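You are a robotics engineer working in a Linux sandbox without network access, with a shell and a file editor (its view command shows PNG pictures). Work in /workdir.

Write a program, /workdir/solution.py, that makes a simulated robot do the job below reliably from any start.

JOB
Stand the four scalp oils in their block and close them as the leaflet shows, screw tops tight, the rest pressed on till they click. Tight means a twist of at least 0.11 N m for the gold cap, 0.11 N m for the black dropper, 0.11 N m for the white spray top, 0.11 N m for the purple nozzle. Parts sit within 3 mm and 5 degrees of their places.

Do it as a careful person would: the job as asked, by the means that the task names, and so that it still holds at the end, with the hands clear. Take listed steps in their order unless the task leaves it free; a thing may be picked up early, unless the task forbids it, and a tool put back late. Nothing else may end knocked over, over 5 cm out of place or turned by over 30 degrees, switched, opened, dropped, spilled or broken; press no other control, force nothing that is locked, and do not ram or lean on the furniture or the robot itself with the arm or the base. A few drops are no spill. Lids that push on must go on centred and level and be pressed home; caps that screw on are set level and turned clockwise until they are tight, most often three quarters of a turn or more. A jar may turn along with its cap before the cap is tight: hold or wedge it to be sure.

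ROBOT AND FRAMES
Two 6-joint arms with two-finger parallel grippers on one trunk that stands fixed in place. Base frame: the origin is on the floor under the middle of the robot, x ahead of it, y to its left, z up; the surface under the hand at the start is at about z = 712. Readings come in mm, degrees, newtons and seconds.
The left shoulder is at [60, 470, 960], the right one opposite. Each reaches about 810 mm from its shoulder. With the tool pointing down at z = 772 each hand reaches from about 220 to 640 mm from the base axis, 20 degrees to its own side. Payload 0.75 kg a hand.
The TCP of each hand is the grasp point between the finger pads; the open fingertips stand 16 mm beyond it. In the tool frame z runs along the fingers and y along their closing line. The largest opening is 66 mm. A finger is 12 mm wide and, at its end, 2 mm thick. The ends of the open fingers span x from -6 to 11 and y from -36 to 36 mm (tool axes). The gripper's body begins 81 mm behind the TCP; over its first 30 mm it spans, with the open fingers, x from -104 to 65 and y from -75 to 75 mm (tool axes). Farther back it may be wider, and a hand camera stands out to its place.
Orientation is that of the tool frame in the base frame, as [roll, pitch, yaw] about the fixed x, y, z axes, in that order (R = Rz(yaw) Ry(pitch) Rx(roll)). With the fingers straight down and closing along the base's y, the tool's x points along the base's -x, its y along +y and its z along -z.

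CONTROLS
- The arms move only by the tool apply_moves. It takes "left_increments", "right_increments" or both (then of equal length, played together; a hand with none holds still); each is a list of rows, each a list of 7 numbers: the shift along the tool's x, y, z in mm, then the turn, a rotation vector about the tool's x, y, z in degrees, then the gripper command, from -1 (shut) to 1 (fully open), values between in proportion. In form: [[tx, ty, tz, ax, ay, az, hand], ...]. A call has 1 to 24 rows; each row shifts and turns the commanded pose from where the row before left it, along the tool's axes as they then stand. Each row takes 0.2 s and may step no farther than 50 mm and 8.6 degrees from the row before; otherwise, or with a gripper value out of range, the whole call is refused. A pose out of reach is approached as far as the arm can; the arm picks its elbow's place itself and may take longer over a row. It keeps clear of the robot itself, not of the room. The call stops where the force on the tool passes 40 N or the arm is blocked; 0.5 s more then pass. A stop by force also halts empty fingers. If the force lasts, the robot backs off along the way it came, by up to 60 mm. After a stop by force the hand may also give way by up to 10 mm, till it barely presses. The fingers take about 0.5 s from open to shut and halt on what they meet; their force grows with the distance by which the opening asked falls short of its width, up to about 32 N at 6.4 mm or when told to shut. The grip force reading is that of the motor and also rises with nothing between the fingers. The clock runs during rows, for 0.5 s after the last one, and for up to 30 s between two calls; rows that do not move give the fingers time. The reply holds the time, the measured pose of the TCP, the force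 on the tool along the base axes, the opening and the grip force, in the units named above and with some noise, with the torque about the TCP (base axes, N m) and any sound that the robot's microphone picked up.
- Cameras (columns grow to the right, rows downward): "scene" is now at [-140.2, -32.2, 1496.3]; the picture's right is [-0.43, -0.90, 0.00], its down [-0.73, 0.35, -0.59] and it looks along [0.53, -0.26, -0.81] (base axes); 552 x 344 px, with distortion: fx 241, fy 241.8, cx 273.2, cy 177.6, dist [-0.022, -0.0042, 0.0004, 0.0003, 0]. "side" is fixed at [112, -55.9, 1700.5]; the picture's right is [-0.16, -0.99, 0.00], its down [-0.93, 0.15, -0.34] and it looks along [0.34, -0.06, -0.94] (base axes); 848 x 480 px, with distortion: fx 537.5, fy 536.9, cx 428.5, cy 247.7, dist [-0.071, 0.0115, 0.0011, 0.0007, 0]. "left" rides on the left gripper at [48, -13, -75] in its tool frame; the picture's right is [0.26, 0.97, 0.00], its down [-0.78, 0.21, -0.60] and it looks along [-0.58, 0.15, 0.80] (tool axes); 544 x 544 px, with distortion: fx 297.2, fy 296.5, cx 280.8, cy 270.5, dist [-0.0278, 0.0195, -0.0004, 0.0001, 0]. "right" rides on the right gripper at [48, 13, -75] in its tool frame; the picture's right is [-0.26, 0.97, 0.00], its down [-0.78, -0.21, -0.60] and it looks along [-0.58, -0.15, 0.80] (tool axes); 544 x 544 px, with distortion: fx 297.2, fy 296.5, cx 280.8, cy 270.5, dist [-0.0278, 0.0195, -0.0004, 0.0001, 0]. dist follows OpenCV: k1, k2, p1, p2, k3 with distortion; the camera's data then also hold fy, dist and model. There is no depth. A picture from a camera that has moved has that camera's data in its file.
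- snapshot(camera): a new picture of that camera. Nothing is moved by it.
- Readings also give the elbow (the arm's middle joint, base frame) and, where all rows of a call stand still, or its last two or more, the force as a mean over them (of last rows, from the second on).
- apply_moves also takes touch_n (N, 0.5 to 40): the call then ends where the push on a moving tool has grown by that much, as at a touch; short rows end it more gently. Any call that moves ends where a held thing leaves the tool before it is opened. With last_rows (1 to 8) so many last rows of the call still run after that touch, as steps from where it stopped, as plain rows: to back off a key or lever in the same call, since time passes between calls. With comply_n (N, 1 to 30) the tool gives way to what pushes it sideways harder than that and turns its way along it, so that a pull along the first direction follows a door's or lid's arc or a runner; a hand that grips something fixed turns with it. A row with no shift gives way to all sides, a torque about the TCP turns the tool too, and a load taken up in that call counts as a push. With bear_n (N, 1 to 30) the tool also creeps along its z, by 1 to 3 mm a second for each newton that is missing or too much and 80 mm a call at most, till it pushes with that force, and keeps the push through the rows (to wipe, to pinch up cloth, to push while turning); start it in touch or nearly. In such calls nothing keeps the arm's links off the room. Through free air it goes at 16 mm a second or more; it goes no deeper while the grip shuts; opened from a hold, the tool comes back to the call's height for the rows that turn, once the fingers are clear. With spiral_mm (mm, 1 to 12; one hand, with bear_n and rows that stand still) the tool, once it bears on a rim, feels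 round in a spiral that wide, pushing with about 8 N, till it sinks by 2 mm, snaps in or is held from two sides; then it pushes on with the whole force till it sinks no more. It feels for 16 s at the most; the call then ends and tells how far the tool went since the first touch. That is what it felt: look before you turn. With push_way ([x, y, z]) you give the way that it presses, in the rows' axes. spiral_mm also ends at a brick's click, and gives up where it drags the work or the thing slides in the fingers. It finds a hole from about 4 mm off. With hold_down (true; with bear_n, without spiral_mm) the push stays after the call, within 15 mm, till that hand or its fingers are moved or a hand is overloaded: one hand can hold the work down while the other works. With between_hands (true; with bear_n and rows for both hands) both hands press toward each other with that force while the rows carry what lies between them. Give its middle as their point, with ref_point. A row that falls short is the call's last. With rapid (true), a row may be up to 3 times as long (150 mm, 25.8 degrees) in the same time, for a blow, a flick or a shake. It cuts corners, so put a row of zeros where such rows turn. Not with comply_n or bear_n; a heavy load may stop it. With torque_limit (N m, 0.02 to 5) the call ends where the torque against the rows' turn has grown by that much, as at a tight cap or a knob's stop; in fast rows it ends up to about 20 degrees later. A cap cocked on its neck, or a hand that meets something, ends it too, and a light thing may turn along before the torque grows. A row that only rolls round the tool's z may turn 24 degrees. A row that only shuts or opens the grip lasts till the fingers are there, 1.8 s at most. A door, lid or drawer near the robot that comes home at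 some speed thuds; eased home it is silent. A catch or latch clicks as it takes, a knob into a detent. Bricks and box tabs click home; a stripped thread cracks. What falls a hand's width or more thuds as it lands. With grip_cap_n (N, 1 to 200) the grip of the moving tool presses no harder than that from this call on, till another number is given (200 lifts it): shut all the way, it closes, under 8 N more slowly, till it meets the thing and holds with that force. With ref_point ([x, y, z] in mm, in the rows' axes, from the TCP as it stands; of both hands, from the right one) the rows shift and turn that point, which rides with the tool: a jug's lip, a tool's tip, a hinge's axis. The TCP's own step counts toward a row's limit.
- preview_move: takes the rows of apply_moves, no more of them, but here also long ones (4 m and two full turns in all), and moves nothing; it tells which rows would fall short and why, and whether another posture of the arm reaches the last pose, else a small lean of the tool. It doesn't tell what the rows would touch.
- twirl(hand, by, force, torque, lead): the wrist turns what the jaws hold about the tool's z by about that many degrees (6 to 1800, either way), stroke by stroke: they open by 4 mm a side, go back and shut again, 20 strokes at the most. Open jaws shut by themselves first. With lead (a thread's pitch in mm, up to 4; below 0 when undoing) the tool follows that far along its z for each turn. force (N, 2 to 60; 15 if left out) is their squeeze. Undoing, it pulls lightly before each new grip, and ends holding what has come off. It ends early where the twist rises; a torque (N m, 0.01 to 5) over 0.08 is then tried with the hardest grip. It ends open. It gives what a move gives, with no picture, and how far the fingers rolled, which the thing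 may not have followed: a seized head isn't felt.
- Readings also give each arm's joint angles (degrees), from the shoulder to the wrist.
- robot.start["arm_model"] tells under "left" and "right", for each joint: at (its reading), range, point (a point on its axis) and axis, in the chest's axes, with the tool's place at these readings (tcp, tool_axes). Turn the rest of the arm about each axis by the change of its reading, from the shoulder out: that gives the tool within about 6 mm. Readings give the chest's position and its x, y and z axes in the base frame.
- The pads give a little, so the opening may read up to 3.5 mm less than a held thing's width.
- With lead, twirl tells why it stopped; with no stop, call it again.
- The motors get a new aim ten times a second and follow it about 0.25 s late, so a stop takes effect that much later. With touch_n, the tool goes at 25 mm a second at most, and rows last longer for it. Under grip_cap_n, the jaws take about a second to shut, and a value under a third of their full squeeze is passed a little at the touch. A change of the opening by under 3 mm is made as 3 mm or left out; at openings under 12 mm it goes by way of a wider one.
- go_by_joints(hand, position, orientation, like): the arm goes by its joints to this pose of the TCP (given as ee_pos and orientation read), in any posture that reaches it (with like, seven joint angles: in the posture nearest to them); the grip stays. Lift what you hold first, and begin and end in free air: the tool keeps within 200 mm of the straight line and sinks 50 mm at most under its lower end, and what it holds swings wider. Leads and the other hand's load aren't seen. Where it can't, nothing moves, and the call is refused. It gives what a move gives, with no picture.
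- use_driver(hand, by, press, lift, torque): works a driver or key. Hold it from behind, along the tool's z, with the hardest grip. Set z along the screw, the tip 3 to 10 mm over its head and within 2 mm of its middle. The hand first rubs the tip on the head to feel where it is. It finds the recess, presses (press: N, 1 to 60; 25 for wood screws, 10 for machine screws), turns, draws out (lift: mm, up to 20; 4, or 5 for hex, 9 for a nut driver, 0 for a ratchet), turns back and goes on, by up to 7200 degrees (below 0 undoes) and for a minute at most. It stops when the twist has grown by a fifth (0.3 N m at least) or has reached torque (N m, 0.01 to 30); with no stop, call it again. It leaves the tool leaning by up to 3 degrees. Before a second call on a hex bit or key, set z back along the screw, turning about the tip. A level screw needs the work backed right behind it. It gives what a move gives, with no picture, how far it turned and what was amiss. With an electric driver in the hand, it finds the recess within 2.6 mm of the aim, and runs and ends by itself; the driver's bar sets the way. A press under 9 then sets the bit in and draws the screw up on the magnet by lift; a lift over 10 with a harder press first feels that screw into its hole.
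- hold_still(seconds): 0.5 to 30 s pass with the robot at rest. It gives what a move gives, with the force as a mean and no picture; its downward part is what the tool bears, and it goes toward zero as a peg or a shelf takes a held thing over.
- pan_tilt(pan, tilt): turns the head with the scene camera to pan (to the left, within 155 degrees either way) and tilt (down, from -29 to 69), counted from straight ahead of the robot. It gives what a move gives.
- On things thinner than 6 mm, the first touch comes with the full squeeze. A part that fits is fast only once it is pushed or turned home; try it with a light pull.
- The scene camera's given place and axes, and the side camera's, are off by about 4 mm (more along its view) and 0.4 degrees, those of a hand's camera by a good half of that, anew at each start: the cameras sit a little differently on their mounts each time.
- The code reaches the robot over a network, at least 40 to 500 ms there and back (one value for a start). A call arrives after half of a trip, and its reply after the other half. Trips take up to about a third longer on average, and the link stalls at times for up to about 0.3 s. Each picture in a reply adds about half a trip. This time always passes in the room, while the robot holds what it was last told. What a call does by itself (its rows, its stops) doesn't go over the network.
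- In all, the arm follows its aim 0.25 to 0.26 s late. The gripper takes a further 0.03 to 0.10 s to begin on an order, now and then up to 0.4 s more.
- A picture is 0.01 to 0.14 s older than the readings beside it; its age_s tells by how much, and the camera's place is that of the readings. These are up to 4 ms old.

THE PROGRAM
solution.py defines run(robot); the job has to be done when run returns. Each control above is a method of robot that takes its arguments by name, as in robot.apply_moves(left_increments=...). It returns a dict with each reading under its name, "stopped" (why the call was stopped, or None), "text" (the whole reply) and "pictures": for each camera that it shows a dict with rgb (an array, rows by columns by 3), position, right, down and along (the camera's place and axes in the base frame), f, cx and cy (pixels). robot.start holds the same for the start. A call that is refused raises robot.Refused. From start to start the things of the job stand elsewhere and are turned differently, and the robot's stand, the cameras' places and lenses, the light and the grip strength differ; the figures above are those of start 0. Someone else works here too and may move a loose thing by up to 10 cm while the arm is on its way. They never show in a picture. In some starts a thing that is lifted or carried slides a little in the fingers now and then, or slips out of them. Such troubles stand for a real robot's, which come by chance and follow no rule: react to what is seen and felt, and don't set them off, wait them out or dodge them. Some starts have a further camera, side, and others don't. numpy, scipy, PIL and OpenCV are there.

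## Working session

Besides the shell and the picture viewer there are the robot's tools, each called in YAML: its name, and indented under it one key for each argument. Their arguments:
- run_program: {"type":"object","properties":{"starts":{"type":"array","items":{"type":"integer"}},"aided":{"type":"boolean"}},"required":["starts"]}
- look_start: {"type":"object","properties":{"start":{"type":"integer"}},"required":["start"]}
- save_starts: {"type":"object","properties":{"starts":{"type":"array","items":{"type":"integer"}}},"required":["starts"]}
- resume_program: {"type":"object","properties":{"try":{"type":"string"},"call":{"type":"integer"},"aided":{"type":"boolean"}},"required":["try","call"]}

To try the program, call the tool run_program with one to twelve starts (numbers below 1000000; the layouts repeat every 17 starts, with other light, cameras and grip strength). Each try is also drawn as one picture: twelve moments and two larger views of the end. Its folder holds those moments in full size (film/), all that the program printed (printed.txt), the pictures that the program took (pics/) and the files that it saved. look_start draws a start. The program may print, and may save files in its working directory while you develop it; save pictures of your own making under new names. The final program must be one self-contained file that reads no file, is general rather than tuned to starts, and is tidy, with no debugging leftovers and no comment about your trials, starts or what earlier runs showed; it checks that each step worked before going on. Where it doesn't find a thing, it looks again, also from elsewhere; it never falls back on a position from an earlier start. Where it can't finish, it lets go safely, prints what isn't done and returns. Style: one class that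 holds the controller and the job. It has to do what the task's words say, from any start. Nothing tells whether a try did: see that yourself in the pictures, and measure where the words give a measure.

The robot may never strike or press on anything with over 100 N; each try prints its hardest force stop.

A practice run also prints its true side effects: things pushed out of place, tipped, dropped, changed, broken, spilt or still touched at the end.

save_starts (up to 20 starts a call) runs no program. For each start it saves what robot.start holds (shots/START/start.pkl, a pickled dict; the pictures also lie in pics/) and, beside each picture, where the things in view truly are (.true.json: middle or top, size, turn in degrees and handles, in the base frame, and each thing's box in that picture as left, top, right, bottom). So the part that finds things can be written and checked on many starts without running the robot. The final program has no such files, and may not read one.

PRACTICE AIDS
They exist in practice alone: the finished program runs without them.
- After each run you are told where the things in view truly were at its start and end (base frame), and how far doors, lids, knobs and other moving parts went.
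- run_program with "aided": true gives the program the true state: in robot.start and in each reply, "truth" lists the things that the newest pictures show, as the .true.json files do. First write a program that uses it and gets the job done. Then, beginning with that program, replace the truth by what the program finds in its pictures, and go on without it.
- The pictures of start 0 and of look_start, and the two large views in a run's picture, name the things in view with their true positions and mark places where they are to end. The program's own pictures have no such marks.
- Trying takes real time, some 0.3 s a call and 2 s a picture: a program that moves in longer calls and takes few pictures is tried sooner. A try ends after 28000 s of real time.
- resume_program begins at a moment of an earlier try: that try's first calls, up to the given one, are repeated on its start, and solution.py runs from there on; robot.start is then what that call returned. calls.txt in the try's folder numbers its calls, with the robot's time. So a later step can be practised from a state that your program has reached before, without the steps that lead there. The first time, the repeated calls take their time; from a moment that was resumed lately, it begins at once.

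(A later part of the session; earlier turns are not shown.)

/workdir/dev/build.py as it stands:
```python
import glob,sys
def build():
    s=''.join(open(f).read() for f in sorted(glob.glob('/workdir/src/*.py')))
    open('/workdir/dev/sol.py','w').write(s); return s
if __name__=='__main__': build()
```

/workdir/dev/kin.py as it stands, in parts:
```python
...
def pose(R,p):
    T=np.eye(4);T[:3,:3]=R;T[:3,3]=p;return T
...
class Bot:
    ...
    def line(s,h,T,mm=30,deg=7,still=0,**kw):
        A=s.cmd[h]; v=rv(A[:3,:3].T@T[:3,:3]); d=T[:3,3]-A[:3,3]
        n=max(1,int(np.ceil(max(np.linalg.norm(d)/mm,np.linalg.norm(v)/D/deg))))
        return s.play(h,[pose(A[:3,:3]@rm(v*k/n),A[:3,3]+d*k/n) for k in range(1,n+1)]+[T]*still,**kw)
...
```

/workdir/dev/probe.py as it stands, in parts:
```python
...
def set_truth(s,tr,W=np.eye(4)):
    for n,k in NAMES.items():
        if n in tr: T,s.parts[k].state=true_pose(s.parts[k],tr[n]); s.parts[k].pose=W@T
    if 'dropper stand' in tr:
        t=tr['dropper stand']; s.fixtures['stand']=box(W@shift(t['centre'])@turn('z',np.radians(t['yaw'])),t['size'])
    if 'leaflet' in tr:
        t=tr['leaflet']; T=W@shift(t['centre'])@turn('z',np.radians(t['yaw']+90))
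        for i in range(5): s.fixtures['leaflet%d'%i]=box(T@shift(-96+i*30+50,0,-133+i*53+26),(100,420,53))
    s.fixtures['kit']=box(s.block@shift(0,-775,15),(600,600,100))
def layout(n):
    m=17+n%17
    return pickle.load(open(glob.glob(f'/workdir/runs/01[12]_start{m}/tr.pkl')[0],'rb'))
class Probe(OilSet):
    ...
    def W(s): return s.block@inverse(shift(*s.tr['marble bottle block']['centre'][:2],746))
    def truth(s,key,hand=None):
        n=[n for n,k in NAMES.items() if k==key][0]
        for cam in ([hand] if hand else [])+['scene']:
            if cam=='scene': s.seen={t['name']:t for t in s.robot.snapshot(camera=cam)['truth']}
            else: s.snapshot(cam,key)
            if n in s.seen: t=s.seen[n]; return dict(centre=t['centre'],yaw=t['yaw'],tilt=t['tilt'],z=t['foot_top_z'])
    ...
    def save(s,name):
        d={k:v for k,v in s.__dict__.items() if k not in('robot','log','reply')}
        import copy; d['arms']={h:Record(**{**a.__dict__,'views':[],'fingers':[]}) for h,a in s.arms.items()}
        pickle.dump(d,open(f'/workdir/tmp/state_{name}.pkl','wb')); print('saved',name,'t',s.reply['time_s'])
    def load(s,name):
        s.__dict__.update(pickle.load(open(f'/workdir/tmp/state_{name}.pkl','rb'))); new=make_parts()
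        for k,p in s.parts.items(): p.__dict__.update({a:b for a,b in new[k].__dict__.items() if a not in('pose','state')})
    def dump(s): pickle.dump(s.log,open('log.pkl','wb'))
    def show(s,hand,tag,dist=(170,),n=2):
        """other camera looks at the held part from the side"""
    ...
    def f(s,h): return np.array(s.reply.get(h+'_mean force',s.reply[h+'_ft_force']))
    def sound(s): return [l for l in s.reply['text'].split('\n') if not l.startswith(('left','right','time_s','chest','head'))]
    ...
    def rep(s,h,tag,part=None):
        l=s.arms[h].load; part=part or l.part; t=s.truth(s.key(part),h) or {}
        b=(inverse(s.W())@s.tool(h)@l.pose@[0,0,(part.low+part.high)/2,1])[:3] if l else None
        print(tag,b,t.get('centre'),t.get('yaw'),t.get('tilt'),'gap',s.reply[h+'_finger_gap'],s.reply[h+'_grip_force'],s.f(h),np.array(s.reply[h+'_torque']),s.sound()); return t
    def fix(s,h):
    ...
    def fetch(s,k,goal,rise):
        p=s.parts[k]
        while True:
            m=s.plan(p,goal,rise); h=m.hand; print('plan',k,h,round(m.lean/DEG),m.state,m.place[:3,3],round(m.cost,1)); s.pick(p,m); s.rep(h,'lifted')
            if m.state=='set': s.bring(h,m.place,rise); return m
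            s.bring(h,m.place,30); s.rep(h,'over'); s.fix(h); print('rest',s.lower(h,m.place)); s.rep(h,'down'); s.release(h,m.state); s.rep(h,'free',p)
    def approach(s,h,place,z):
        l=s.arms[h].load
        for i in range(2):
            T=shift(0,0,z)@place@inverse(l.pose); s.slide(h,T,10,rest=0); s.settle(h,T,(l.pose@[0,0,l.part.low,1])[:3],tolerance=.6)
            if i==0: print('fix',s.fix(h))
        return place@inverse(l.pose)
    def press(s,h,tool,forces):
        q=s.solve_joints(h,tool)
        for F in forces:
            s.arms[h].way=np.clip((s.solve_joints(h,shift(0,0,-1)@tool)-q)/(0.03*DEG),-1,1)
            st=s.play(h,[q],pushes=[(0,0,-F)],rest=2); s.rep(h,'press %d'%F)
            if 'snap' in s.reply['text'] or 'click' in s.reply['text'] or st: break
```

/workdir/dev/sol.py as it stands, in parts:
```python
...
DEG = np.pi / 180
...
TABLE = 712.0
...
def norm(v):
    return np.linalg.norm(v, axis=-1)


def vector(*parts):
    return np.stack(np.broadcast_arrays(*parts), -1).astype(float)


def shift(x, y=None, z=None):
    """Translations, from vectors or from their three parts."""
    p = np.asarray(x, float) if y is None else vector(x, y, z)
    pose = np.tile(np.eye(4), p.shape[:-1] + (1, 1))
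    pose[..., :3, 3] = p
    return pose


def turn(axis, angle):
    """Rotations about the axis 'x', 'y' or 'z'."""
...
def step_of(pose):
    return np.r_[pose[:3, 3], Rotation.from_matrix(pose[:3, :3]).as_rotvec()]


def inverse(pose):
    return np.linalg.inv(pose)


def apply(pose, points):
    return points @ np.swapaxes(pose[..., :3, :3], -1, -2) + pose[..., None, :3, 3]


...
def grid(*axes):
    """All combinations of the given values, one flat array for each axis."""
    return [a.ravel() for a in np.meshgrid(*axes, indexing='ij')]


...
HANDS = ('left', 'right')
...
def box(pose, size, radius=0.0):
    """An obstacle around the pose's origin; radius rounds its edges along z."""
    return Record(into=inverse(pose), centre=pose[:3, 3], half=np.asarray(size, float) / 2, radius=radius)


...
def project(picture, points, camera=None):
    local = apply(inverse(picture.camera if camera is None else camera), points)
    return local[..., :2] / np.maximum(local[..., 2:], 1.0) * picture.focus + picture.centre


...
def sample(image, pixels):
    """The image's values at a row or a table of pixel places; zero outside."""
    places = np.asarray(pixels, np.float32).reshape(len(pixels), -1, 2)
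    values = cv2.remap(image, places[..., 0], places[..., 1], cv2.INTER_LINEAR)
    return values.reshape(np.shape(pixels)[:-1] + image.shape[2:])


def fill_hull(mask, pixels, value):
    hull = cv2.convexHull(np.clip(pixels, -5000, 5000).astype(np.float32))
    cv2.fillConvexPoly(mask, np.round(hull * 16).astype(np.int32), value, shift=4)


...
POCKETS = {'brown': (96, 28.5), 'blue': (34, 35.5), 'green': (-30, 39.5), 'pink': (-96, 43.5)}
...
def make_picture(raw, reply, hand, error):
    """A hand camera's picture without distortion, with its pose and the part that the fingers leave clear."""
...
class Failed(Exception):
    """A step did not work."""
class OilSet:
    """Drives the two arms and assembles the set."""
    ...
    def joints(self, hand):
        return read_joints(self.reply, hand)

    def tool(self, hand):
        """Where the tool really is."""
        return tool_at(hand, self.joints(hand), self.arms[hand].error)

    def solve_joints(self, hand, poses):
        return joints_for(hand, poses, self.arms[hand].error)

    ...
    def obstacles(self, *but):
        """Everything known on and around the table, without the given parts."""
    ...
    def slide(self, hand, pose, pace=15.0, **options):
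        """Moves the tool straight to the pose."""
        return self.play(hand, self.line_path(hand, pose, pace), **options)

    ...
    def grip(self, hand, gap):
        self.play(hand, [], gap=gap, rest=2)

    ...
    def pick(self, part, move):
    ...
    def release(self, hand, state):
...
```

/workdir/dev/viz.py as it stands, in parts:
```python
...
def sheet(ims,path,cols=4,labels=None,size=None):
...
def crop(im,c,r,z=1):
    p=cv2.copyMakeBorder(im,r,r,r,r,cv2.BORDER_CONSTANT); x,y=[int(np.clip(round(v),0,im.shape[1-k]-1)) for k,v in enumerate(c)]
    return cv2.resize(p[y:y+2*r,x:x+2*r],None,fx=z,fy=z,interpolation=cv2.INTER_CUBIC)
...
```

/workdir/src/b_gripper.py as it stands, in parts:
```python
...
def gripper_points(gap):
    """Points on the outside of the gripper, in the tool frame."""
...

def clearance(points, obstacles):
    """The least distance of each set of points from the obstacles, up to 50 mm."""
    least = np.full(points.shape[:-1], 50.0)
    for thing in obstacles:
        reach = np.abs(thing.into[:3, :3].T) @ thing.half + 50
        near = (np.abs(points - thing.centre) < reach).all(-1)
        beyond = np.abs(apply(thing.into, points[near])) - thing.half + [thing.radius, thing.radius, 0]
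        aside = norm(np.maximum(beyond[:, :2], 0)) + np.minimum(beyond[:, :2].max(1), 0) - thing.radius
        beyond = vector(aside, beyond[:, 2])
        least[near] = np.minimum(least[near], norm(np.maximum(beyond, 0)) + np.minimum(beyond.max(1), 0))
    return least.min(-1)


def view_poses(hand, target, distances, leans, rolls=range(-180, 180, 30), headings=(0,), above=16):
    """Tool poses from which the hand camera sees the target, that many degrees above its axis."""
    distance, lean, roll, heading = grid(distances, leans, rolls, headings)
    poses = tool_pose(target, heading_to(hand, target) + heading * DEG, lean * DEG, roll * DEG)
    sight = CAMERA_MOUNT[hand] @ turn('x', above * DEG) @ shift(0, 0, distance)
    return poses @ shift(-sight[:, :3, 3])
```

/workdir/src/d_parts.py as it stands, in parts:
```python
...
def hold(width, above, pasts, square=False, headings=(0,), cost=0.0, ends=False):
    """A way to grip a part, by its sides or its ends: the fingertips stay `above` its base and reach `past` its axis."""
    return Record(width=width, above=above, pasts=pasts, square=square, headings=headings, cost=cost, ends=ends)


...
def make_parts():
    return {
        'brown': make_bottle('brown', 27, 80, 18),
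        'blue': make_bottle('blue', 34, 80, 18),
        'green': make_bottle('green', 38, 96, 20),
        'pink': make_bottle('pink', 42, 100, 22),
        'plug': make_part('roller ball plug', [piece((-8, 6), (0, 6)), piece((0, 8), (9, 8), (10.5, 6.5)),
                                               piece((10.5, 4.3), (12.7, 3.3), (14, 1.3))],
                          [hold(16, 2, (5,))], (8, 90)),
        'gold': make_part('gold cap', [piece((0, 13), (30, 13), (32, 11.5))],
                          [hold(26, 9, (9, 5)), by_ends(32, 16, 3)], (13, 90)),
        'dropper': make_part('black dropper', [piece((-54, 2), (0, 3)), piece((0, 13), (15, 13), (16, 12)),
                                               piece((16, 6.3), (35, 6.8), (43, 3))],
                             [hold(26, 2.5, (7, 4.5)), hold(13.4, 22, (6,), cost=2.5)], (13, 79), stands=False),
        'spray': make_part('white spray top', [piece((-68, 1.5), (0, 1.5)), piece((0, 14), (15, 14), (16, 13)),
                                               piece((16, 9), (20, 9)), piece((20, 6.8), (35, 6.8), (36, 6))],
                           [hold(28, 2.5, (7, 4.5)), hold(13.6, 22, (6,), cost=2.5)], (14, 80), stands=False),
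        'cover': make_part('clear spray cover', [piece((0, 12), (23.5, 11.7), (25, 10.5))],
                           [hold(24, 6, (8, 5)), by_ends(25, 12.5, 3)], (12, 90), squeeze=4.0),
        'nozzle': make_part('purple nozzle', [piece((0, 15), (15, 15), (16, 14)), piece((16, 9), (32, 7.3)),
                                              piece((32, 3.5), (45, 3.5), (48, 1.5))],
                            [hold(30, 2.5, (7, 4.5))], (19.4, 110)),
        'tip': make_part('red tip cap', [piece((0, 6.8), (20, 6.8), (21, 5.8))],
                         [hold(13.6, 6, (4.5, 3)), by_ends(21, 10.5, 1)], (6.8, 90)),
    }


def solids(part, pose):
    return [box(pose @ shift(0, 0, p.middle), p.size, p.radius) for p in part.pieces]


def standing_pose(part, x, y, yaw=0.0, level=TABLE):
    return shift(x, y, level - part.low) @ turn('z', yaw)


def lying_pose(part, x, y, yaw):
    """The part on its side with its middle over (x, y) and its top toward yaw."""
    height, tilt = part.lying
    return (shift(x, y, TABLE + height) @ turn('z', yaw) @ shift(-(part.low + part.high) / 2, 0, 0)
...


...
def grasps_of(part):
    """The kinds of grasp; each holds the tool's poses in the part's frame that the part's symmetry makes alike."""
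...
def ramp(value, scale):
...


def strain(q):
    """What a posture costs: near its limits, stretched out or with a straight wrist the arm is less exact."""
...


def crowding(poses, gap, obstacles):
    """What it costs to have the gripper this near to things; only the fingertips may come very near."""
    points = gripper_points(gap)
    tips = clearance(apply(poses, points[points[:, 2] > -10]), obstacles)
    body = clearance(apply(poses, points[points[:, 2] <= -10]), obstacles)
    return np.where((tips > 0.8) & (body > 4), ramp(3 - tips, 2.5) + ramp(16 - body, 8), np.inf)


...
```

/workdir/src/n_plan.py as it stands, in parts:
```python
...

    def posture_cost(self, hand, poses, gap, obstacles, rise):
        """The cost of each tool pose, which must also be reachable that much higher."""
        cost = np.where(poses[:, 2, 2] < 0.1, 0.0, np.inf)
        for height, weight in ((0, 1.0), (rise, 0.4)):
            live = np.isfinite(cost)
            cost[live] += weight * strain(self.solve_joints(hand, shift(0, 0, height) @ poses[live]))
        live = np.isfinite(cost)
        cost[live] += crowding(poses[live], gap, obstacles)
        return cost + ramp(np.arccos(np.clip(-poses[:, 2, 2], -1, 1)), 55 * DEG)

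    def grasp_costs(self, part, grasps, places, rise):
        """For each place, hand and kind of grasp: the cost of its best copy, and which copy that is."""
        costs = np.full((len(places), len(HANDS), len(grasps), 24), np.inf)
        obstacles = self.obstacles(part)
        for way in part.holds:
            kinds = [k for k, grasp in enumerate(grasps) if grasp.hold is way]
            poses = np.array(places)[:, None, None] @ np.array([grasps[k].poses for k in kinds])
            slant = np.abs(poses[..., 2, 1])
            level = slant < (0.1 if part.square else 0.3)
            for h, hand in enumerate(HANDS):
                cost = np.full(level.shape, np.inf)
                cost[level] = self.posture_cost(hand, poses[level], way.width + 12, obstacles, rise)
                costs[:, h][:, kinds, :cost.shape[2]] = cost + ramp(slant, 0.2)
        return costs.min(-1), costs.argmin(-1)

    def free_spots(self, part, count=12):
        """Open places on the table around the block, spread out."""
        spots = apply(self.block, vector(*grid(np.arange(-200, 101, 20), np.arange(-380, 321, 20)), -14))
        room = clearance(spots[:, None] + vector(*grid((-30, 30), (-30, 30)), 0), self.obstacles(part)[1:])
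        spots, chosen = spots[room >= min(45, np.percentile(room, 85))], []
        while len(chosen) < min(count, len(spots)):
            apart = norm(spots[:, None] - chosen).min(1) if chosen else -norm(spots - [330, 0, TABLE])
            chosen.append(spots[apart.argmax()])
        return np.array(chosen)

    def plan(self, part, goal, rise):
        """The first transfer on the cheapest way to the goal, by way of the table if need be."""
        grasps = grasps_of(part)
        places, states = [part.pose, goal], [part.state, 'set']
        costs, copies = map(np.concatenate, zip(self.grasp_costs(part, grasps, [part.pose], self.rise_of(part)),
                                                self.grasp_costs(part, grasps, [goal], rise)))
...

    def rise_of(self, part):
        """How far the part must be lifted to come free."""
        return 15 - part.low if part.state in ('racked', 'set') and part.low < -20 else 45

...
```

```bash
cd /workdir && cat > tmp/map.py <<'E'
import sys; sys.path.insert(0,'dev')
from probe import *
st=pickle.load(open('shots/0/start.pkl','rb'))
C=dict(brown=(170,90,20),blue=(30,60,200),green=(20,140,30),pink=(230,100,150),plug=(150,150,150),gold=(230,180,0),dropper=(0,0,0),spray=(200,200,200),cover=(120,220,170),nozzle=(120,30,170),tip=(255,0,0))
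ims=[]
for n in map(int,sys.argv[1:]):
    tr=layout(n); s=OilSet(Record(start=st)); s.block=shift(*tr['marble bottle block']['centre'][:2],746); set_truth(s,tr)
    im=np.full((380,520,3),255,np.uint8); f=lambda p:np.stack([(550-p[...,1])/2,(900-p[...,0])/2],-1)
    for b in s.obstacles(*s.parts.values())[1:]:
        c=apply(inverse(b.into),vector(*grid((-1,1),(-1,1),(-1,1)))*b.half); cv2.polylines(im,[cv2.convexHull(f(c).astype(np.int32))],True,(90,90,90))
    for k,p in s.parts.items():
        if p.pose is None: print(n,k,'missing'); continue
        for pc in p.pieces: fill_hull(im,f(apply(p.pose,pc.points)),C[k])
        if p.state=='lying': cv2.line(im,*[tuple(map(int,f((p.pose@[0,0,z,1])[:3]))) for z in (0,70)],C[k])
    for h in HANDS: cv2.circle(im,tuple(map(int,f(SHOULDER[h]))),295,(200,200,255))
    ims.append(im); print(n,{k:(p.state,p.pose[:3,3].round().tolist()) for k,p in s.parts.items() if k in('gold','cover','nozzle') and p.pose is not None})
viz.sheet(ims,'tmp/a.png',3,sys.argv[1:])
E
python3 tmp/map.py 0 6 7 9 10 11
```

```text
0 {'gold': ('lying', [373.0, -182.0, 725.0]), 'cover': ('standing', [388.0, 4.0, 712.0]), 'nozzle': ('lying', [614.0, -420.0, 731.0])}
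6 {'gold': ('lying', [374.0, -44.0, 725.0]), 'cover': ('standing', [405.0, -311.0, 712.0]), 'nozzle': ('lying', [651.0, -98.0, 731.0])}
7 {'gold': ('lying', [525.0, 44.0, 725.0]), 'cover': ('standing', [504.0, -33.0, 712.0]), 'nozzle': ('lying', [237.0, -48.0, 731.0])}
9 {'gold': ('lying', [563.0, 185.0, 725.0]), 'cover': ('standing', [522.0, 87.0, 712.0]), 'nozzle': ('lying', [257.0, 112.0, 731.0])}
10 {'gold': ('lying', [544.0, 27.0, 725.0]), 'cover': ('standing', [324.0, -274.0, 712.0]), 'nozzle': ('lying', [237.0, -85.0, 731.0])}
11 {'gold': ('lying', [534.0, -309.0, 725.0]), 'cover': ('standing', [523.0, -72.0, 712.0]), 'nozzle': ('lying', [556.0, -118.0, 731.0])}
```

View /workdir/tmp/a.png

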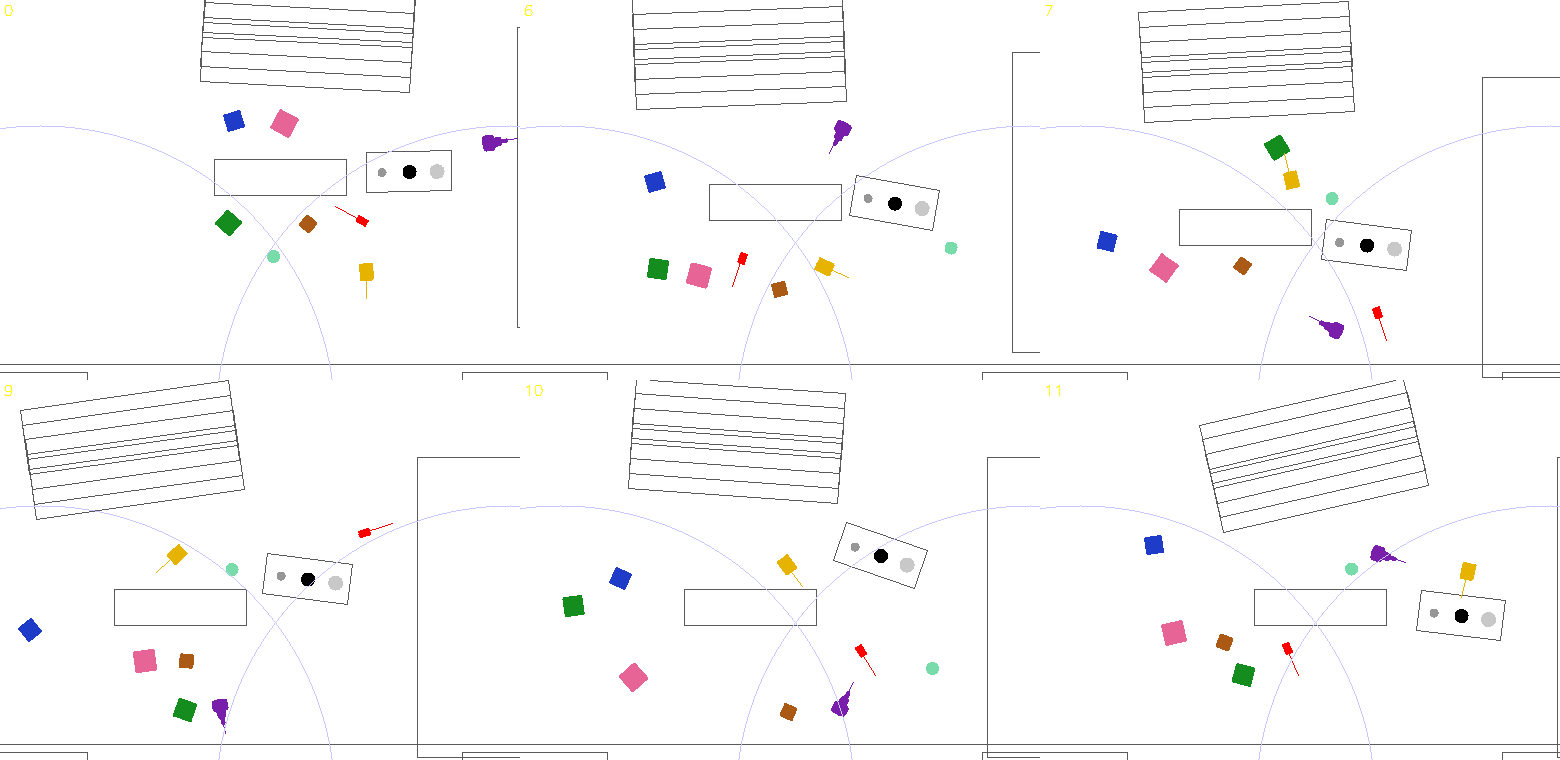

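```bash
cd /workdir && python3 - <<'E'
s=open('src/b_gripper.py').read()
a=s.index('def clearance'); b=s.index('def view_poses')
s=s[:a]+'''def clearance(points, obstacles, limit=50.0):
    """The least distance of each set of points from the obstacles, up to the limit."""
    flat = points.reshape(-1, 3)
    least, (x, y, z) = np.full(len(flat), limit), flat.T.copy()
    for thing in obstacles:
        reach = np.abs(thing.into[:3, :3].T) @ thing.half + limit
        near = np.flatnonzero(z < thing.centre[2] + reach[2])
        near = near[(np.abs(x[near] - thing.centre[0]) < reach[0]) & (np.abs(y[near] - thing.centre[1]) < reach[1])]
        if len(near):
            beyond = np.abs(apply(thing.into, flat[near])) - thing.half + [thing.radius, thing.radius, 0]
            aside = norm(np.maximum(beyond[:, :2], 0)) + np.minimum(beyond[:, :2].max(1), 0) - thing.radius
            beyond = vector(aside, beyond[:, 2])
            least[near] = np.minimum(least[near], norm(np.maximum(beyond, 0)) + np.minimum(beyond.max(1), 0))
    return least.reshape(points.shape[:-1]).min(-1)


'''+s[b:]
open('src/b_gripper.py','w').write(s)
s=open('src/d_parts.py').read()
s=s.replace("points[points[:, 2] > -10]), obstacles)","points[points[:, 2] > -10]), obstacles, 3.0)").replace("points[points[:, 2] <= -10]), obstacles)","points[points[:, 2] <= -10]), obstacles, 16.0)")
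open('src/d_parts.py','w').write(s)
s=open('src/n_plan.py').read()
a=s.index('    def posture_cost'); b=s.index('    def rise_of')
s=s[:a]+'''    def posture_cost(self, hand, poses, gap, obstacles, rise):
        """The cost of each tool pose, which must also be reachable that much higher."""
        cost = ramp(np.arccos(np.clip(-poses[:, 2, 2], -1, 1)), 55 * DEG)
        cost[(poses[:, 2, 2] > 0.1) | (poses[:, 2, 3] + (poses[:, 2, :3] @ gripper_points(gap).T).min(1) < TABLE)] = np.inf
        for height, weight in ((0, 1.0), (rise, 0.4)):
            live = np.isfinite(cost)
            cost[live] += weight * strain(self.solve_joints(hand, shift(0, 0, height) @ poses[live]))
        live = np.isfinite(cost)
        cost[live] += crowding(poses[live], gap, obstacles)
        return cost

    def grasp_costs(self, part, grasps, places, rise, obstacles, wanted=True):
        """For each place, hand and wanted kind of grasp: the cost of its best copy, and which copy that is."""
        costs = np.full((len(places), len(HANDS), len(grasps), 24), np.inf)
        wanted = np.broadcast_to(wanted, costs.shape[1:3])
        for way, (h, hand) in itertools.product(part.holds, enumerate(HANDS)):
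            kinds = [k for k, grasp in enumerate(grasps) if grasp.hold is way and wanted[h, k]]
            if kinds:
                poses = np.array(places)[:, None, None] @ np.array([grasps[k].poses for k in kinds])
                slant = np.abs(poses[..., 2, 1])
                level = slant < (0.1 if way.square else 0.55)
                cost = np.where(level, ramp(slant, 0.22), np.inf)
                cost[level] += self.posture_cost(hand, poses[level], way.width + 12, obstacles, rise)
                costs[:, h][:, kinds, :cost.shape[2]] = cost
        return costs.min(-1), costs.argmin(-1)

    def free_spots(self, obstacles, count=10):
        """Open places on the table around the block, spread out."""
        spots = apply(self.block, vector(*grid(np.arange(-190, 61, 20), np.arange(-340, 301, 20)), -14))
        room = clearance(spots[:, None] + vector(*grid((-30, 30), (-30, 30)), 0), obstacles[1:])
        spots, chosen = spots[room >= min(45, np.percentile(room, 85))], []
        while len(chosen) < min(count, len(spots)):
            apart = norm(spots[:, None] - chosen).min(1) if chosen else -norm(spots - [330, 0, TABLE])
            chosen.append(spots[apart.argmax()])
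        return np.array(chosen)

    def plan(self, part, goal, rise, later=None):
        """The first transfer on the cheapest way to the goal, by way of the table if need be.

        With later, the obstacles of a later time, it is the transfer to make now so that the rest can wait."""
        grasps, now = grasps_of(part), self.obstacles(part)
        places, states = [part.pose, goal], [part.state, 'set']
        costs, copies = map(np.concatenate, zip(self.grasp_costs(part, grasps, [part.pose], self.rise_of(part), now),
                                                self.grasp_costs(part, grasps, [goal], rise, later or now)))
        extra = np.array([grasp.cost for grasp in grasps]) + 4.0
        if later or (costs[0] + costs[1] + extra).min() > 9:
            obstacles = now + (later or [])[1:]
            for x, y, _ in self.free_spots(obstacles):
                yaws = np.arange(0, 90 if part.square else 1, 30) * DEG if part.stands else []
                places += [standing_pose(part, x, y, yaw) for yaw in yaws]
                states += ['standing'] * len(yaws)
                yaws = np.arange(0, 360, 24) * DEG if part.state == 'lying' else []
                places += [lying_pose(part, x, y, yaw) for yaw in yaws]
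                states += ['lying'] * len(yaws)
            if len(places) > 2:
                wanted = (costs < costs.min((1, 2), keepdims=True) + 3).any(0)
                more = self.grasp_costs(part, grasps, places[2:], 50, obstacles, wanted)
                costs, copies = np.concatenate([costs, more[0]]), np.concatenate([copies, more[1]])
        steps = np.array([(cost + costs + extra).min((1, 2)) for cost in costs])
        if later:
            steps[0, 1] = np.inf
        left = np.where(np.arange(len(places)) == 1, 0, np.inf)
        for _ in range(2):
            left = np.minimum(left, (steps + left).min(1))
        to = 1 + (steps[0] + left)[1:].argmin()
        if not np.isfinite(steps[0, to] + left[to]):
            raise Failed(f'no way was found to move the {part.name}')
        h, k = np.unravel_index((costs[0] + costs[to] + extra).argmin(), costs[0].shape)
        grasp = grasps[k].poses[copies[0, h, k]]
        return Record(hand=HANDS[h], hold=grasps[k].hold, lean=grasps[k].lean, grasp=grasp, state=states[to],
                      place=places[to] @ grasps[k].poses[copies[to, h, k]] @ inverse(grasp), cost=steps[0, to] + left[to])

    def reach_cost(self, part, obstacles):
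        """What the easiest grasp of the part costs among these obstacles."""
        grasps = grasps_of(part)
        return (self.grasp_costs(part, grasps, [part.pose], 45, obstacles)[0] + [g.cost for g in grasps]).min()

'''+s[b:]
open('src/n_plan.py','w').write(s)
E
cat > tmp/t6.py <<'E'
import sys; sys.path.insert(0,'dev')
from probe import *
st=pickle.load(open('shots/0/start.pkl','rb'))
ST=[(k,None,0) for k in POCKETS]+[('plug','brown',80),('gold','brown',68),('dropper','blue',68),('spray','green',84),('cover','spray',16),('nozzle','pink',88),('tip','nozzle',32)]
for n in map(int,sys.argv[1:] or range(17)):
    tr=layout(n); s=OilSet(Record(start=st)); s.block=shift(*tr['marble bottle block']['centre'][:2],746); set_truth(s,tr); P=s.parts; out=[]; t0=time.time(); G={}
    for k,on,dz in ST: G[k]=s.block@shift(0,POCKETS[k][0],-26) if on is None else G[on]@shift(0,0,dz)
    tag=lambda p,m:'%s%d%s'%(m.hand[0].upper(),round(m.lean/DEG),'' if m.hold is p.holds[0] else 'e' if m.hold.ends else 'n')
    for k in ('gold','cover','nozzle','tip'):
        before=[a for a,_,_ in ST[:[a for a,_,_ in ST].index(k)]]; p=P[k]
        later=s.obstacles(p,*[P[a] for a in before])+[b for a in before for b in solids(P[a],G[a])]
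        c0,c1=s.reach_cost(p,s.obstacles(p)),s.reach_cost(p,later)
        if c1>max(c0+1,3):
            try: m=s.plan(p,G[k],40,later); out.append('[%s %.0f/%.0f %s>%s]'%(k,c0,c1,tag(p,m),m.state[0])); p.pose,p.state=m.place,m.state
            except Failed: out.append('[%s FAIL]'%k)
    for k,on,dz in ST:
        p=P[k]; goal=G[k]; txt=k+':'
        for i in range(4):
            if p.state=='set': break
            try: m=s.plan(p,goal,max(40,25-p.low))
            except Failed: txt+='FAIL'; break
            txt+=tag(p,m)+('(%.0f)'%m.cost if i==0 else ''); p.pose,p.state=m.place,m.state
            if m.state!='set': txt+='>'+m.state[0]+'>'
        p.pose=goal; p.state='set'; out.append(txt)
    print(n,'%.0fs'%(time.time()-t0),' '.join(out))
E
python3 dev/build.py; (python3 tmp/t6.py 0 1 2 3 4 5 6 7 8 > tmp/o1.txt & python3 tmp/t6.py 9 10 11 12 13 14 15 16 > tmp/o2.txt; wait; cat tmp/o1.txt tmp/o2.txt)
python3 - <<'E'
import pickle,glob,numpy as np
for f in sorted(glob.glob('/workdir/runs/01[12]_start*/log.pkl')):
    L=pickle.load(open(f,'rb')); last={}
    for i,l in enumerate(L):
        for t in l['truth'] or []:
            if t['name']!='brass leg' and t['name'] in last and np.linalg.norm(np.subtract(t['centre'],last[t['name']]))>3: print(f[14:26],i,l['reply']['time_s'],t['name'],last[t['name']],t['centre'])
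            last[t['name']]=t['centre']
E
```

```text
0 4s brown:L-30(5) blue:L-40n(10) green:R40(6) pink:R-55n(13) plug:R-50(9) gold:R-50(9) dropper:R-40(6) spray:R-30(5) cover:R-30(5) nozzle:R110(10)>l>R-60 tip:R-90(7)
1 2s brown:L0(4) blue:L-5(4) green:L-15(4) pink:L35(5) plug:R-20(8)>s>L0 gold:L-45(5) dropper:R-50n(11) spray:R-40(5) cover:R-40(5) nozzle:L-55(7) tip:R55(6)
2 3s brown:L-5(4) blue:L0(4) green:L0(4) pink:L-10(4) plug:L-30(5) gold:L55(6) dropper:L-45(6) spray:R-40(5) cover:L-25(5) nozzle:R-70(8) tip:R115(12)>l>R-70
3 4s brown:L-5(4) blue:L-5(4) green:L0(4) pink:L0(4) plug:L-35(5) gold:R-40(9)>s>L-5 dropper:L-50(7) spray:R55(9) cover:R50(8) nozzle:L125(12)>l>L-60 tip:R-40(7)
4 2s brown:L0(4) blue:L-10(4) green:L-15(4) pink:L-35(5) plug:R-15(8)>s>L-15 gold:L-45(6) dropper:R-50n(11) spray:R-40(5) cover:L-15(4) nozzle:R-70(8) tip:L-80(6)
5 3s brown:L0(4) blue:L5(4) green:L10(4) pink:L-20(4) plug:L-45(6) gold:L-60(9) dropper:R40(8) spray:R30(5) cover:L-5(4) nozzle:R-70(6) tip:R-80(6)
6 5s brown:L0(4) blue:L-15(4) green:L-30(5) pink:L-35n(7) plug:R-5(8)>s>L0 gold:R-90(9)>l>L-50 dropper:R40(6) spray:R-30(5) cover:R30(5) nozzle:FAIL tip:L-75(6)
7 4s [gold 3/inf L-110>l] brown:L0(4) blue:L0(4) green:L-35(5) pink:L-10(4) plug:L-20(5) gold:L-45(5) dropper:L35(5) spray:R-40(5) cover:FAIL nozzle:L-60(6) tip:R-85(7)
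8 5s brown:L0(4) blue:L0(4) green:L-25(4) pink:L-20(4) plug:R-10(8)>s>L0 gold:R100(9)>l>L-50 dropper:R40(8) spray:R30(5) cover:R30(5) nozzle:R-110(10)>l>R-60 tip:R-85(7)
9 7s [cover 0/inf L15>s] brown:L0(4) blue:L0(4) green:L0(4) pink:L0(4) plug:L-30(5) gold:L85(7) dropper:L-40(5) spray:L50(9) cover:L0(4) nozzle:L-115(10)>l>L-60 tip:R-90e(15)>l>L-60
10 4s [gold 4/inf L-90e>l] brown:L5(4) blue:L0(4) green:L-5(4) pink:L-20(4) plug:R-20(9)>s>L0 gold:L-45(5) dropper:R40(8) spray:R30(5) cover:R30(5) nozzle:R-60(6) tip:R-80(6)
11 4s [cover 0/inf R-15>s] brown:L0(4) blue:L-15(4) green:L-30(5) pink:L-40n(8) plug:R-35(5) gold:R-95(9)>l>R-45 dropper:R25(4) spray:R-10(4) cover:R-10(4) nozzle:R-65(6) tip:R-55(6)
12 4s brown:L0(4) blue:L-5(4) green:L-20(4) pink:L-10(4) plug:L40(6) gold:L-60(6) dropper:L55(11) spray:R-40(5) cover:L-30(5) nozzle:L-60(6) tip:L-105(11)>l>L-60
13 4s brown:L15(4) blue:L-15(4) green:L-30(5) pink:L-40n(8) plug:R-35(5) gold:R50(6) dropper:R25(4) spray:R-10(4) cover:L25(5) nozzle:R-80(10) tip:R-55(6)
14 6s brown:L0(4) blue:L-15(4) green:L0(4) pink:L-10(4) plug:L-40(5) gold:L60(9) dropper:L-50(8) spray:R-40(5) cover:L15(4) nozzle:L-110(10)>l>L-60 tip:R-65(7)
15 3s brown:L-25(5) blue:R-35(5) green:R-10(4) pink:R35(5) plug:R-30(5) gold:R-65(6) dropper:R-20(4) spray:R-10(4) cover:R25(5) nozzle:R-65(6) tip:R-95(9)
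16 2s brown:L-10(4) blue:L-30(5) green:L45(7) pink:R30(5) plug:R-40(6) gold:L-55(6) dropper:R30(5) spray:R-20(4) cover:R-20(4) nozzle:R-60(8) tip:R-90(11)
```

```bash
cd /workdir && cat > tmp/t7.py <<'E'
import sys; sys.path.insert(0,'dev')
from probe import *
st=pickle.load(open('shots/0/start.pkl','rb'))
for n,k in ((6,'nozzle'),(7,'cover')):
    tr=layout(n); s=OilSet(Record(start=st)); s.block=shift(*tr['marble bottle block']['centre'][:2],746); set_truth(s,tr); p=s.parts[k]; obs=s.obstacles(p); R=[]
    for g in grasps_of(p):
        T=p.pose@g.poses; q=s.solve_joints('right',T); c=strain(q); pts=gripper_points(g.hold.width+12)
        tab=apply(T,pts)[...,2].min(1)-TABLE; body=clearance(apply(T,pts),obs[1:])
        for i in np.flatnonzero(np.isfinite(c)&(T[:,2,2]<0)): R.append((min(tab[i],body[i]),tab[i],body[i],c[i],g.lean/DEG,T[i,2,1],g.cost,strain(s.solve_joints('right',shift(0,0,45)@T[i]))))
    R=np.array(sorted(R,reverse=True)); print(n,k); print(R[:8])
E
python3 tmp/t7.py
```

```text
6 nozzle
[[  0.61   1.08   0.61   2.35 -80.     0.47   0.83   0.65]
 [  0.24   1.34   0.24   2.47 -85.     0.47   0.83   0.66]
 [ -0.25   1.34  -0.25   2.33  85.    -0.47   0.83   0.58]
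 [ -0.93  -0.93   1.65   2.59 -80.     0.47   0.     0.74]
 [ -1.09  -1.09  -0.95   2.57 -75.     0.47   0.     0.79]
 [ -1.97   0.87  -1.97   2.35 -75.     0.47   0.83   0.73]
 [ -2.28  -0.69  -2.28   2.6   85.    -0.47   0.     0.69]
 [ -2.89  -1.67  -2.89   2.48 -95.     0.66   0.83   0.67]]
7 cover
[[  1.23   6.     1.23   2.52 -15.     0.     0.     1.16]
 [  1.02   6.     1.02   2.41 -15.     0.     1.     1.09]
 [ -0.23   6.    -0.23   2.65 -15.     0.     1.     1.25]
 [ -0.23   6.    -0.23   1.05 -20.     0.     1.     0.23]
 [ -0.23   6.    -0.23   2.77 -15.     0.     0.     1.33]
 [ -0.23   6.    -0.23   1.6   20.     0.     0.     0.54]
 [ -0.23   6.    -0.23   1.51  20.     0.     1.     0.49]
 [ -0.23   6.    -0.23   1.12 -20.     0.     0.     0.27]]
```

```bash
cd /workdir && cat > tmp/t8.py <<'E'
import sys; sys.path.insert(0,'dev')
from probe import *
ims=[]
for n in (23,24,22,17):
    L=pickle.load(open(glob.glob(f'runs/01[12]_start{n}/log.pkl')[0],'rb')); tr=layout(n); t=tr['dropper stand']; c=[]
    for l in L:
        if l['tag']!='survey': continue
        p=make_picture(l['raw'],l['reply'],l['hand'],L[-1]['error'][l['hand']]); W=L[-1]['block']@inverse(shift(*tr['marble bottle block']['centre'][:2],746))
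        T=W@shift(t['centre'])@turn('z',np.radians(t['yaw'])); px=project(p,apply(T,vector(*grid((-85,85),(-40,40),(-40,40)))))
        v=sample(p.clear,px).mean()
        if v>.7:
            im=p.rgb.copy(); im=(255*(im/255)**.7).astype(np.uint8)
            for a in px: cv2.circle(im,tuple(map(int,a)),1,(0,255,0),-1)
            c.append(viz.crop(im,px.mean(0),130,1.5))
    ims+=[c[int(i)] for i in np.linspace(0,len(c)-1,3)] if c else []
viz.sheet(ims,'tmp/a.png',4)
E
python3 tmp/t8.py
```

```text
(no output)
```

View /workdir/tmp/a.png

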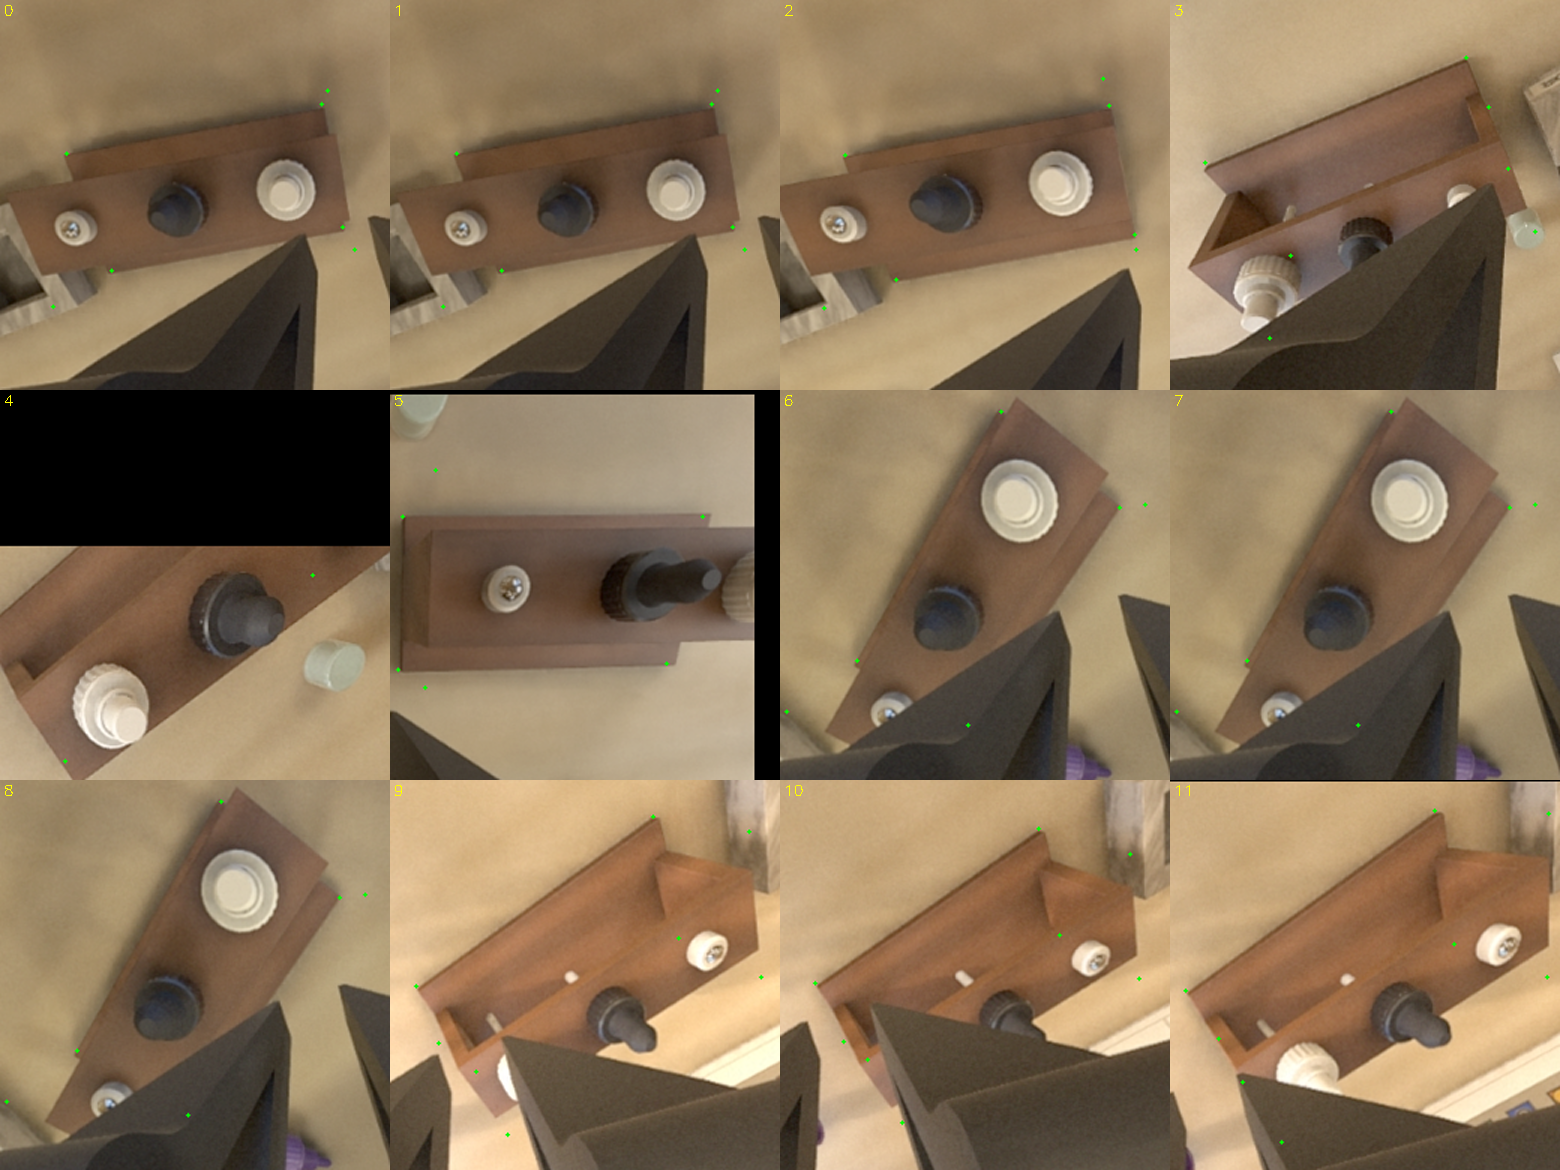

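```bash
cd /workdir && python3 - <<'E'
s=open('dev/probe.py').read()
s=s.replace("s.fixtures['stand']=box(W@shift(t['centre'])@turn('z',np.radians(t['yaw'])),t['size'])","T=W@shift(t['centre'])@turn('z',np.radians(t['yaw'])); s.fixtures['stand']=box(T,(170,44,80)); s.fixtures['foot']=box(T@shift(0,0,-37),(170,80,6))")
s=s.replace("""    def dump(s)""","""    def refix(s,n):
        keep={k:(p.pose,p.state) for k,p in s.parts.items()}; set_truth(s,layout(n),s.W())
        for k,p in s.parts.items(): p.pose,p.state=keep[k]
    def dump(s)""")
open('dev/probe.py','w').write(s)
s=open('src/d_parts.py').read()
s=s.replace("[hold(26, 9, (9, 5)), by_ends","[hold(26, 9, (9, 5)), hold(26, 20, (5,), cost=2.0), by_ends").replace("[hold(24, 6, (8, 5)), by_ends","[hold(24, 6, (8, 5)), hold(24, 14, (5,), cost=2.0), by_ends")
open('src/d_parts.py','w').write(s)
E
python3 dev/build.py; python3 tmp/t6.py 6 7; grep " 308.3 " runs/015_start5/calls.txt
cat > solution.py <<'E'
import sys; sys.path.insert(0,'/workdir/dev')
from probe import *
def run(robot):
    s=Probe(robot); s.load('plug'); s.refix(5); P=s.parts
    try:
        p=P['plug']; m=s.plan(p,p.pose,25); h=m.hand; print(h,m.lean/DEG); s.rise_of=lambda p:0; s.pick(p,m); del s.rise_of; T=s.tool(h); s.grip(h,0)
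        s.press(h,T,(10,20,28,32,36,40)); s.release(h,'set'); s.rep(h,'plug',P['plug']); s.save('plug2')
        m=s.fetch('gold',P['brown'].pose@shift(0,0,68),40); h=m.hand; T=s.approach(h,m.place,30); s.show(h,'gold')
        for z in (20,14,10,7,4,1,-2):
            s.slide(h,shift(0,0,z)@T,4); s.rep(h,z)
        s.show(h,'gold2'); s.m=m; s.save('gold')
    finally: s.dump()
E
```

```text
6 4s brown:L0(4) blue:L-15(4) green:L-30(5) pink:L-35n(7) plug:R-5(8)>s>L0 gold:R-90(9)>l>L-50 dropper:R40(6) spray:R-30(5) cover:R-30(5) nozzle:R-75(16) tip:L-75(6)
7 4s [gold 3/9 L-110>l] brown:L0(4) blue:L0(4) green:L-35(5) pink:L-10(4) plug:L-20(5) gold:L-45(5) dropper:L35(5) spray:R-40(5) cover:R-45(9) nozzle:L-60(6) tip:R-85(7)
173 308.3 s apply_moves
```

resume_program:
  try: "015_start5"
  call: 173
  aided: true

```text
start 5: the program ran to its end; ended at 405 s after 67 calls; force stops 0; side effects: oils roll cap is still touched; picture: runs/016_start5/film.png
truly, at the start (base frame, mm): brown square bottle middle [444.0, 304.0, 752.0], turned 31.0 degrees; blue square bottle middle [570.0, 216.0, 752.0], turned 146.0 degrees; green square bottle middle [618.0, 338.0, 760.0], turned -14.0 degrees; pink square bottle middle [317.0, 157.0, 762.0], turned -107.0 degrees; roller ball plug middle [409.0, -142.0, 795.0], turned 13.0 degrees; gold cap middle [590.0, 107.0, 724.0], turned -65.0 degrees; black dropper middle [422.0, -196.0, 787.0], turned 13.0 degrees; white spray top middle [435.0, -249.0, 776.0], turned 13.0 degrees; clear spray cover middle [313.0, 62.0, 724.0], turned 140.0 degrees; purple nozzle middle [290.0, -161.0, 723.0], turned -65.0 degrees; red tip cap middle [530.0, -261.0, 719.0], turned 71.0 degrees; dropper stand middle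 [422.0, -196.0, 752.0], turned -77.0 degrees; marble bottle block middle [446.0, 90.0, 729.0], turned -90.0 degrees; brass leg middle [296.0, -400.0, 765.0], turned 0.0 degrees; brass leg middle [296.0, -450.0, 765.0], turned 0.0 degrees
truly, at the end (base frame, mm): brown square bottle middle [447.0, 185.0, 760.0], turned 0.0 degrees; blue square bottle middle [447.0, 124.0, 760.0], turned -90.0 degrees; green square bottle middle [446.0, 61.0, 768.0], turned 0.0 degrees; pink square bottle middle [445.0, -5.0, 770.0], turned 90.0 degrees; roller ball plug middle [448.0, 185.0, 803.0], turned -44.0 degrees; gold cap middle [448.0, 185.0, 807.0], turned -46.0 degrees; black dropper middle [422.0, -195.0, 787.0], turned 14.0 degrees; white spray top middle [435.0, -248.0, 776.0], turned 14.0 degrees; clear spray cover middle [313.0, 62.0, 724.0], turned 140.0 degrees; purple nozzle middle [290.0, -161.0, 723.0], turned -65.0 degrees; red tip cap middle [530.0, -261.0, 719.0], turned 71.0 degrees; marble bottle block middle [446.0, 90.0, 729.0], turned -90.0 degrees; brass leg middle [296.0, -500.0, 765.0], turned 0.0 degrees; brass leg middle [296.0, -450.0, 765.0], turned 0.0 degrees; brass leg middle [296.0, -550.0, 765.0], turned 0.0 degrees; brass leg middle [296.0, -400.0, 765.0], turned 0.0 degrees
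left 0.0
press 10 [445.85 186.25 804.91] [446.0, 186.0, 804.0] -44.0 0 gap 15.1 16.6 [-0.45 -0.06  3.31] [-0.1  -0.13  0.02] []
press 20 [445.57 186.35 804.63] [446.0, 186.0, 804.0] -44.0 0 gap 15.1 16.8 [ 1.43 -1.45 13.41] [-0.02  0.14  0.04] []
press 28 [444.75 186.61 801.02] [445.0, 187.0, 803.0] -44.0 0 gap 15.1 16.4 [ 3.22 -2.51 17.96] [-0.06  0.13  0.03] ['heard: snap']
plug None [445.0, 187.0, 803.0] -44.0 0 gap 28.1 0.1 [ 2.5 -0.9 -2.1] [-0.03  0.02  0.01] []
saved plug2 t 329.7
plan gold left -60 set [447.66 186.73 788.  ] 9.4
lifted [588.75 106.61 769.32] [589.0, 106.0, 769.0] -65.0 89 gap 23.7 22.4 [ 6.6 -5.2 -4.5] [-0.07 -0.07 -0.09] []
fix [-0.35 -0.78 -0.22]
20 [447.13 186.19 824.96] [448.0, 187.0, 824.0] -46.0 0 gap 23.7 23.0 [-4.6  1.4  2. ] [ 0.01  0.11 -0.11] []
14 [448.25 184.38 824.57] [449.0, 185.0, 824.0] -45.0 0 gap 23.7 22.6 [-2.3  1.3  8.2] [-0.09  0.24 -0.13] []
10 [448.55 185.25 816.94] [449.0, 186.0, 817.0] -45.0 1 gap 23.7 23.0 [-2.   1.7  1.8] [-0.09  0.11 -0.05] []
7 [447.87 185.38 813.28] [448.0, 186.0, 813.0] -45.0 1 gap 23.7 22.9 [-2.5  0.4  0.6] [-0.02  0.09 -0.03] []
4 [447.27 185.65 810.04] [448.0, 186.0, 810.0] -45.0 1 gap 23.7 22.3 [-3.7  1.5  1.2] [-0.08  0.12 -0.02] []
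1 [446.87 185.09 807.68] [447.0, 186.0, 807.0] -46.0 0 gap 23.7 23.1 [-4.8  1.2  3.9] [ 0.03  0.08 -0.08] []
-2 [447.13 184.97 807.53] [447.0, 185.0, 807.0] -46.0 0 gap 23.7 22.3 [-7.5  4.4  9. ] [ 0.21  0.07 -0.05] []
saved gold t 404.8
```

```bash
cd /workdir && python3 - <<'E'
import sys; sys.path.insert(0,'dev')
from dv import *
L=pickle.load(open('runs/016_start5/log.pkl','rb'))
sel=[i for i,l in enumerate(L) if l['tag'].startswith(('own','side'))]+[5,6]
viz.sheet([L[i]['raw']['rgb'] for i in sel],'tmp/a.png',3,[f"{i} {L[i]['tag']}" for i in sel])
E
grep " 404.8 " runs/016_start5/calls.txt
cat > solution.py <<'E'
import sys; sys.path.insert(0,'/workdir/dev')
from probe import *
def run(robot):
    s=Probe(robot); s.load('gold'); P=s.parts; p=P['gold']; h='left'
    try:
        s.release(h,'set'); s.rep(h,'gold',p); p.pose=P['brown'].pose@shift(0,0,71); s.rep(h,'brown',P['brown'])
        m=s.plan(p,p.pose,25); h=m.hand; print(h,m.lean/DEG); s.rise_of=lambda p:0; s.pick(p,m); del s.rise_of; s.rep(h,'held'); s.save('goldheld')
        T=s.tool(h); print(s.joints(h)/DEG)
        for stroke in range(5):
            s.grip(h,36); s.slide(h,T@turn('z',-60*DEG),16); s.grip(h,20)
            for a in range(-45,61,15):
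                s.slide(h,T@turn('z',a*DEG),16); t=s.truth('gold',h); print(stroke,a,round(step_of(inverse(T)@s.tool(h))[5]/DEG,1),t['centre'],t['yaw'],t['tilt'],s.reply[h+'_torque'],s.reply[h+'_grip_force'],s.sound())
    finally: s.dump()
E
```

```text
240 404.8 s apply_moves
```

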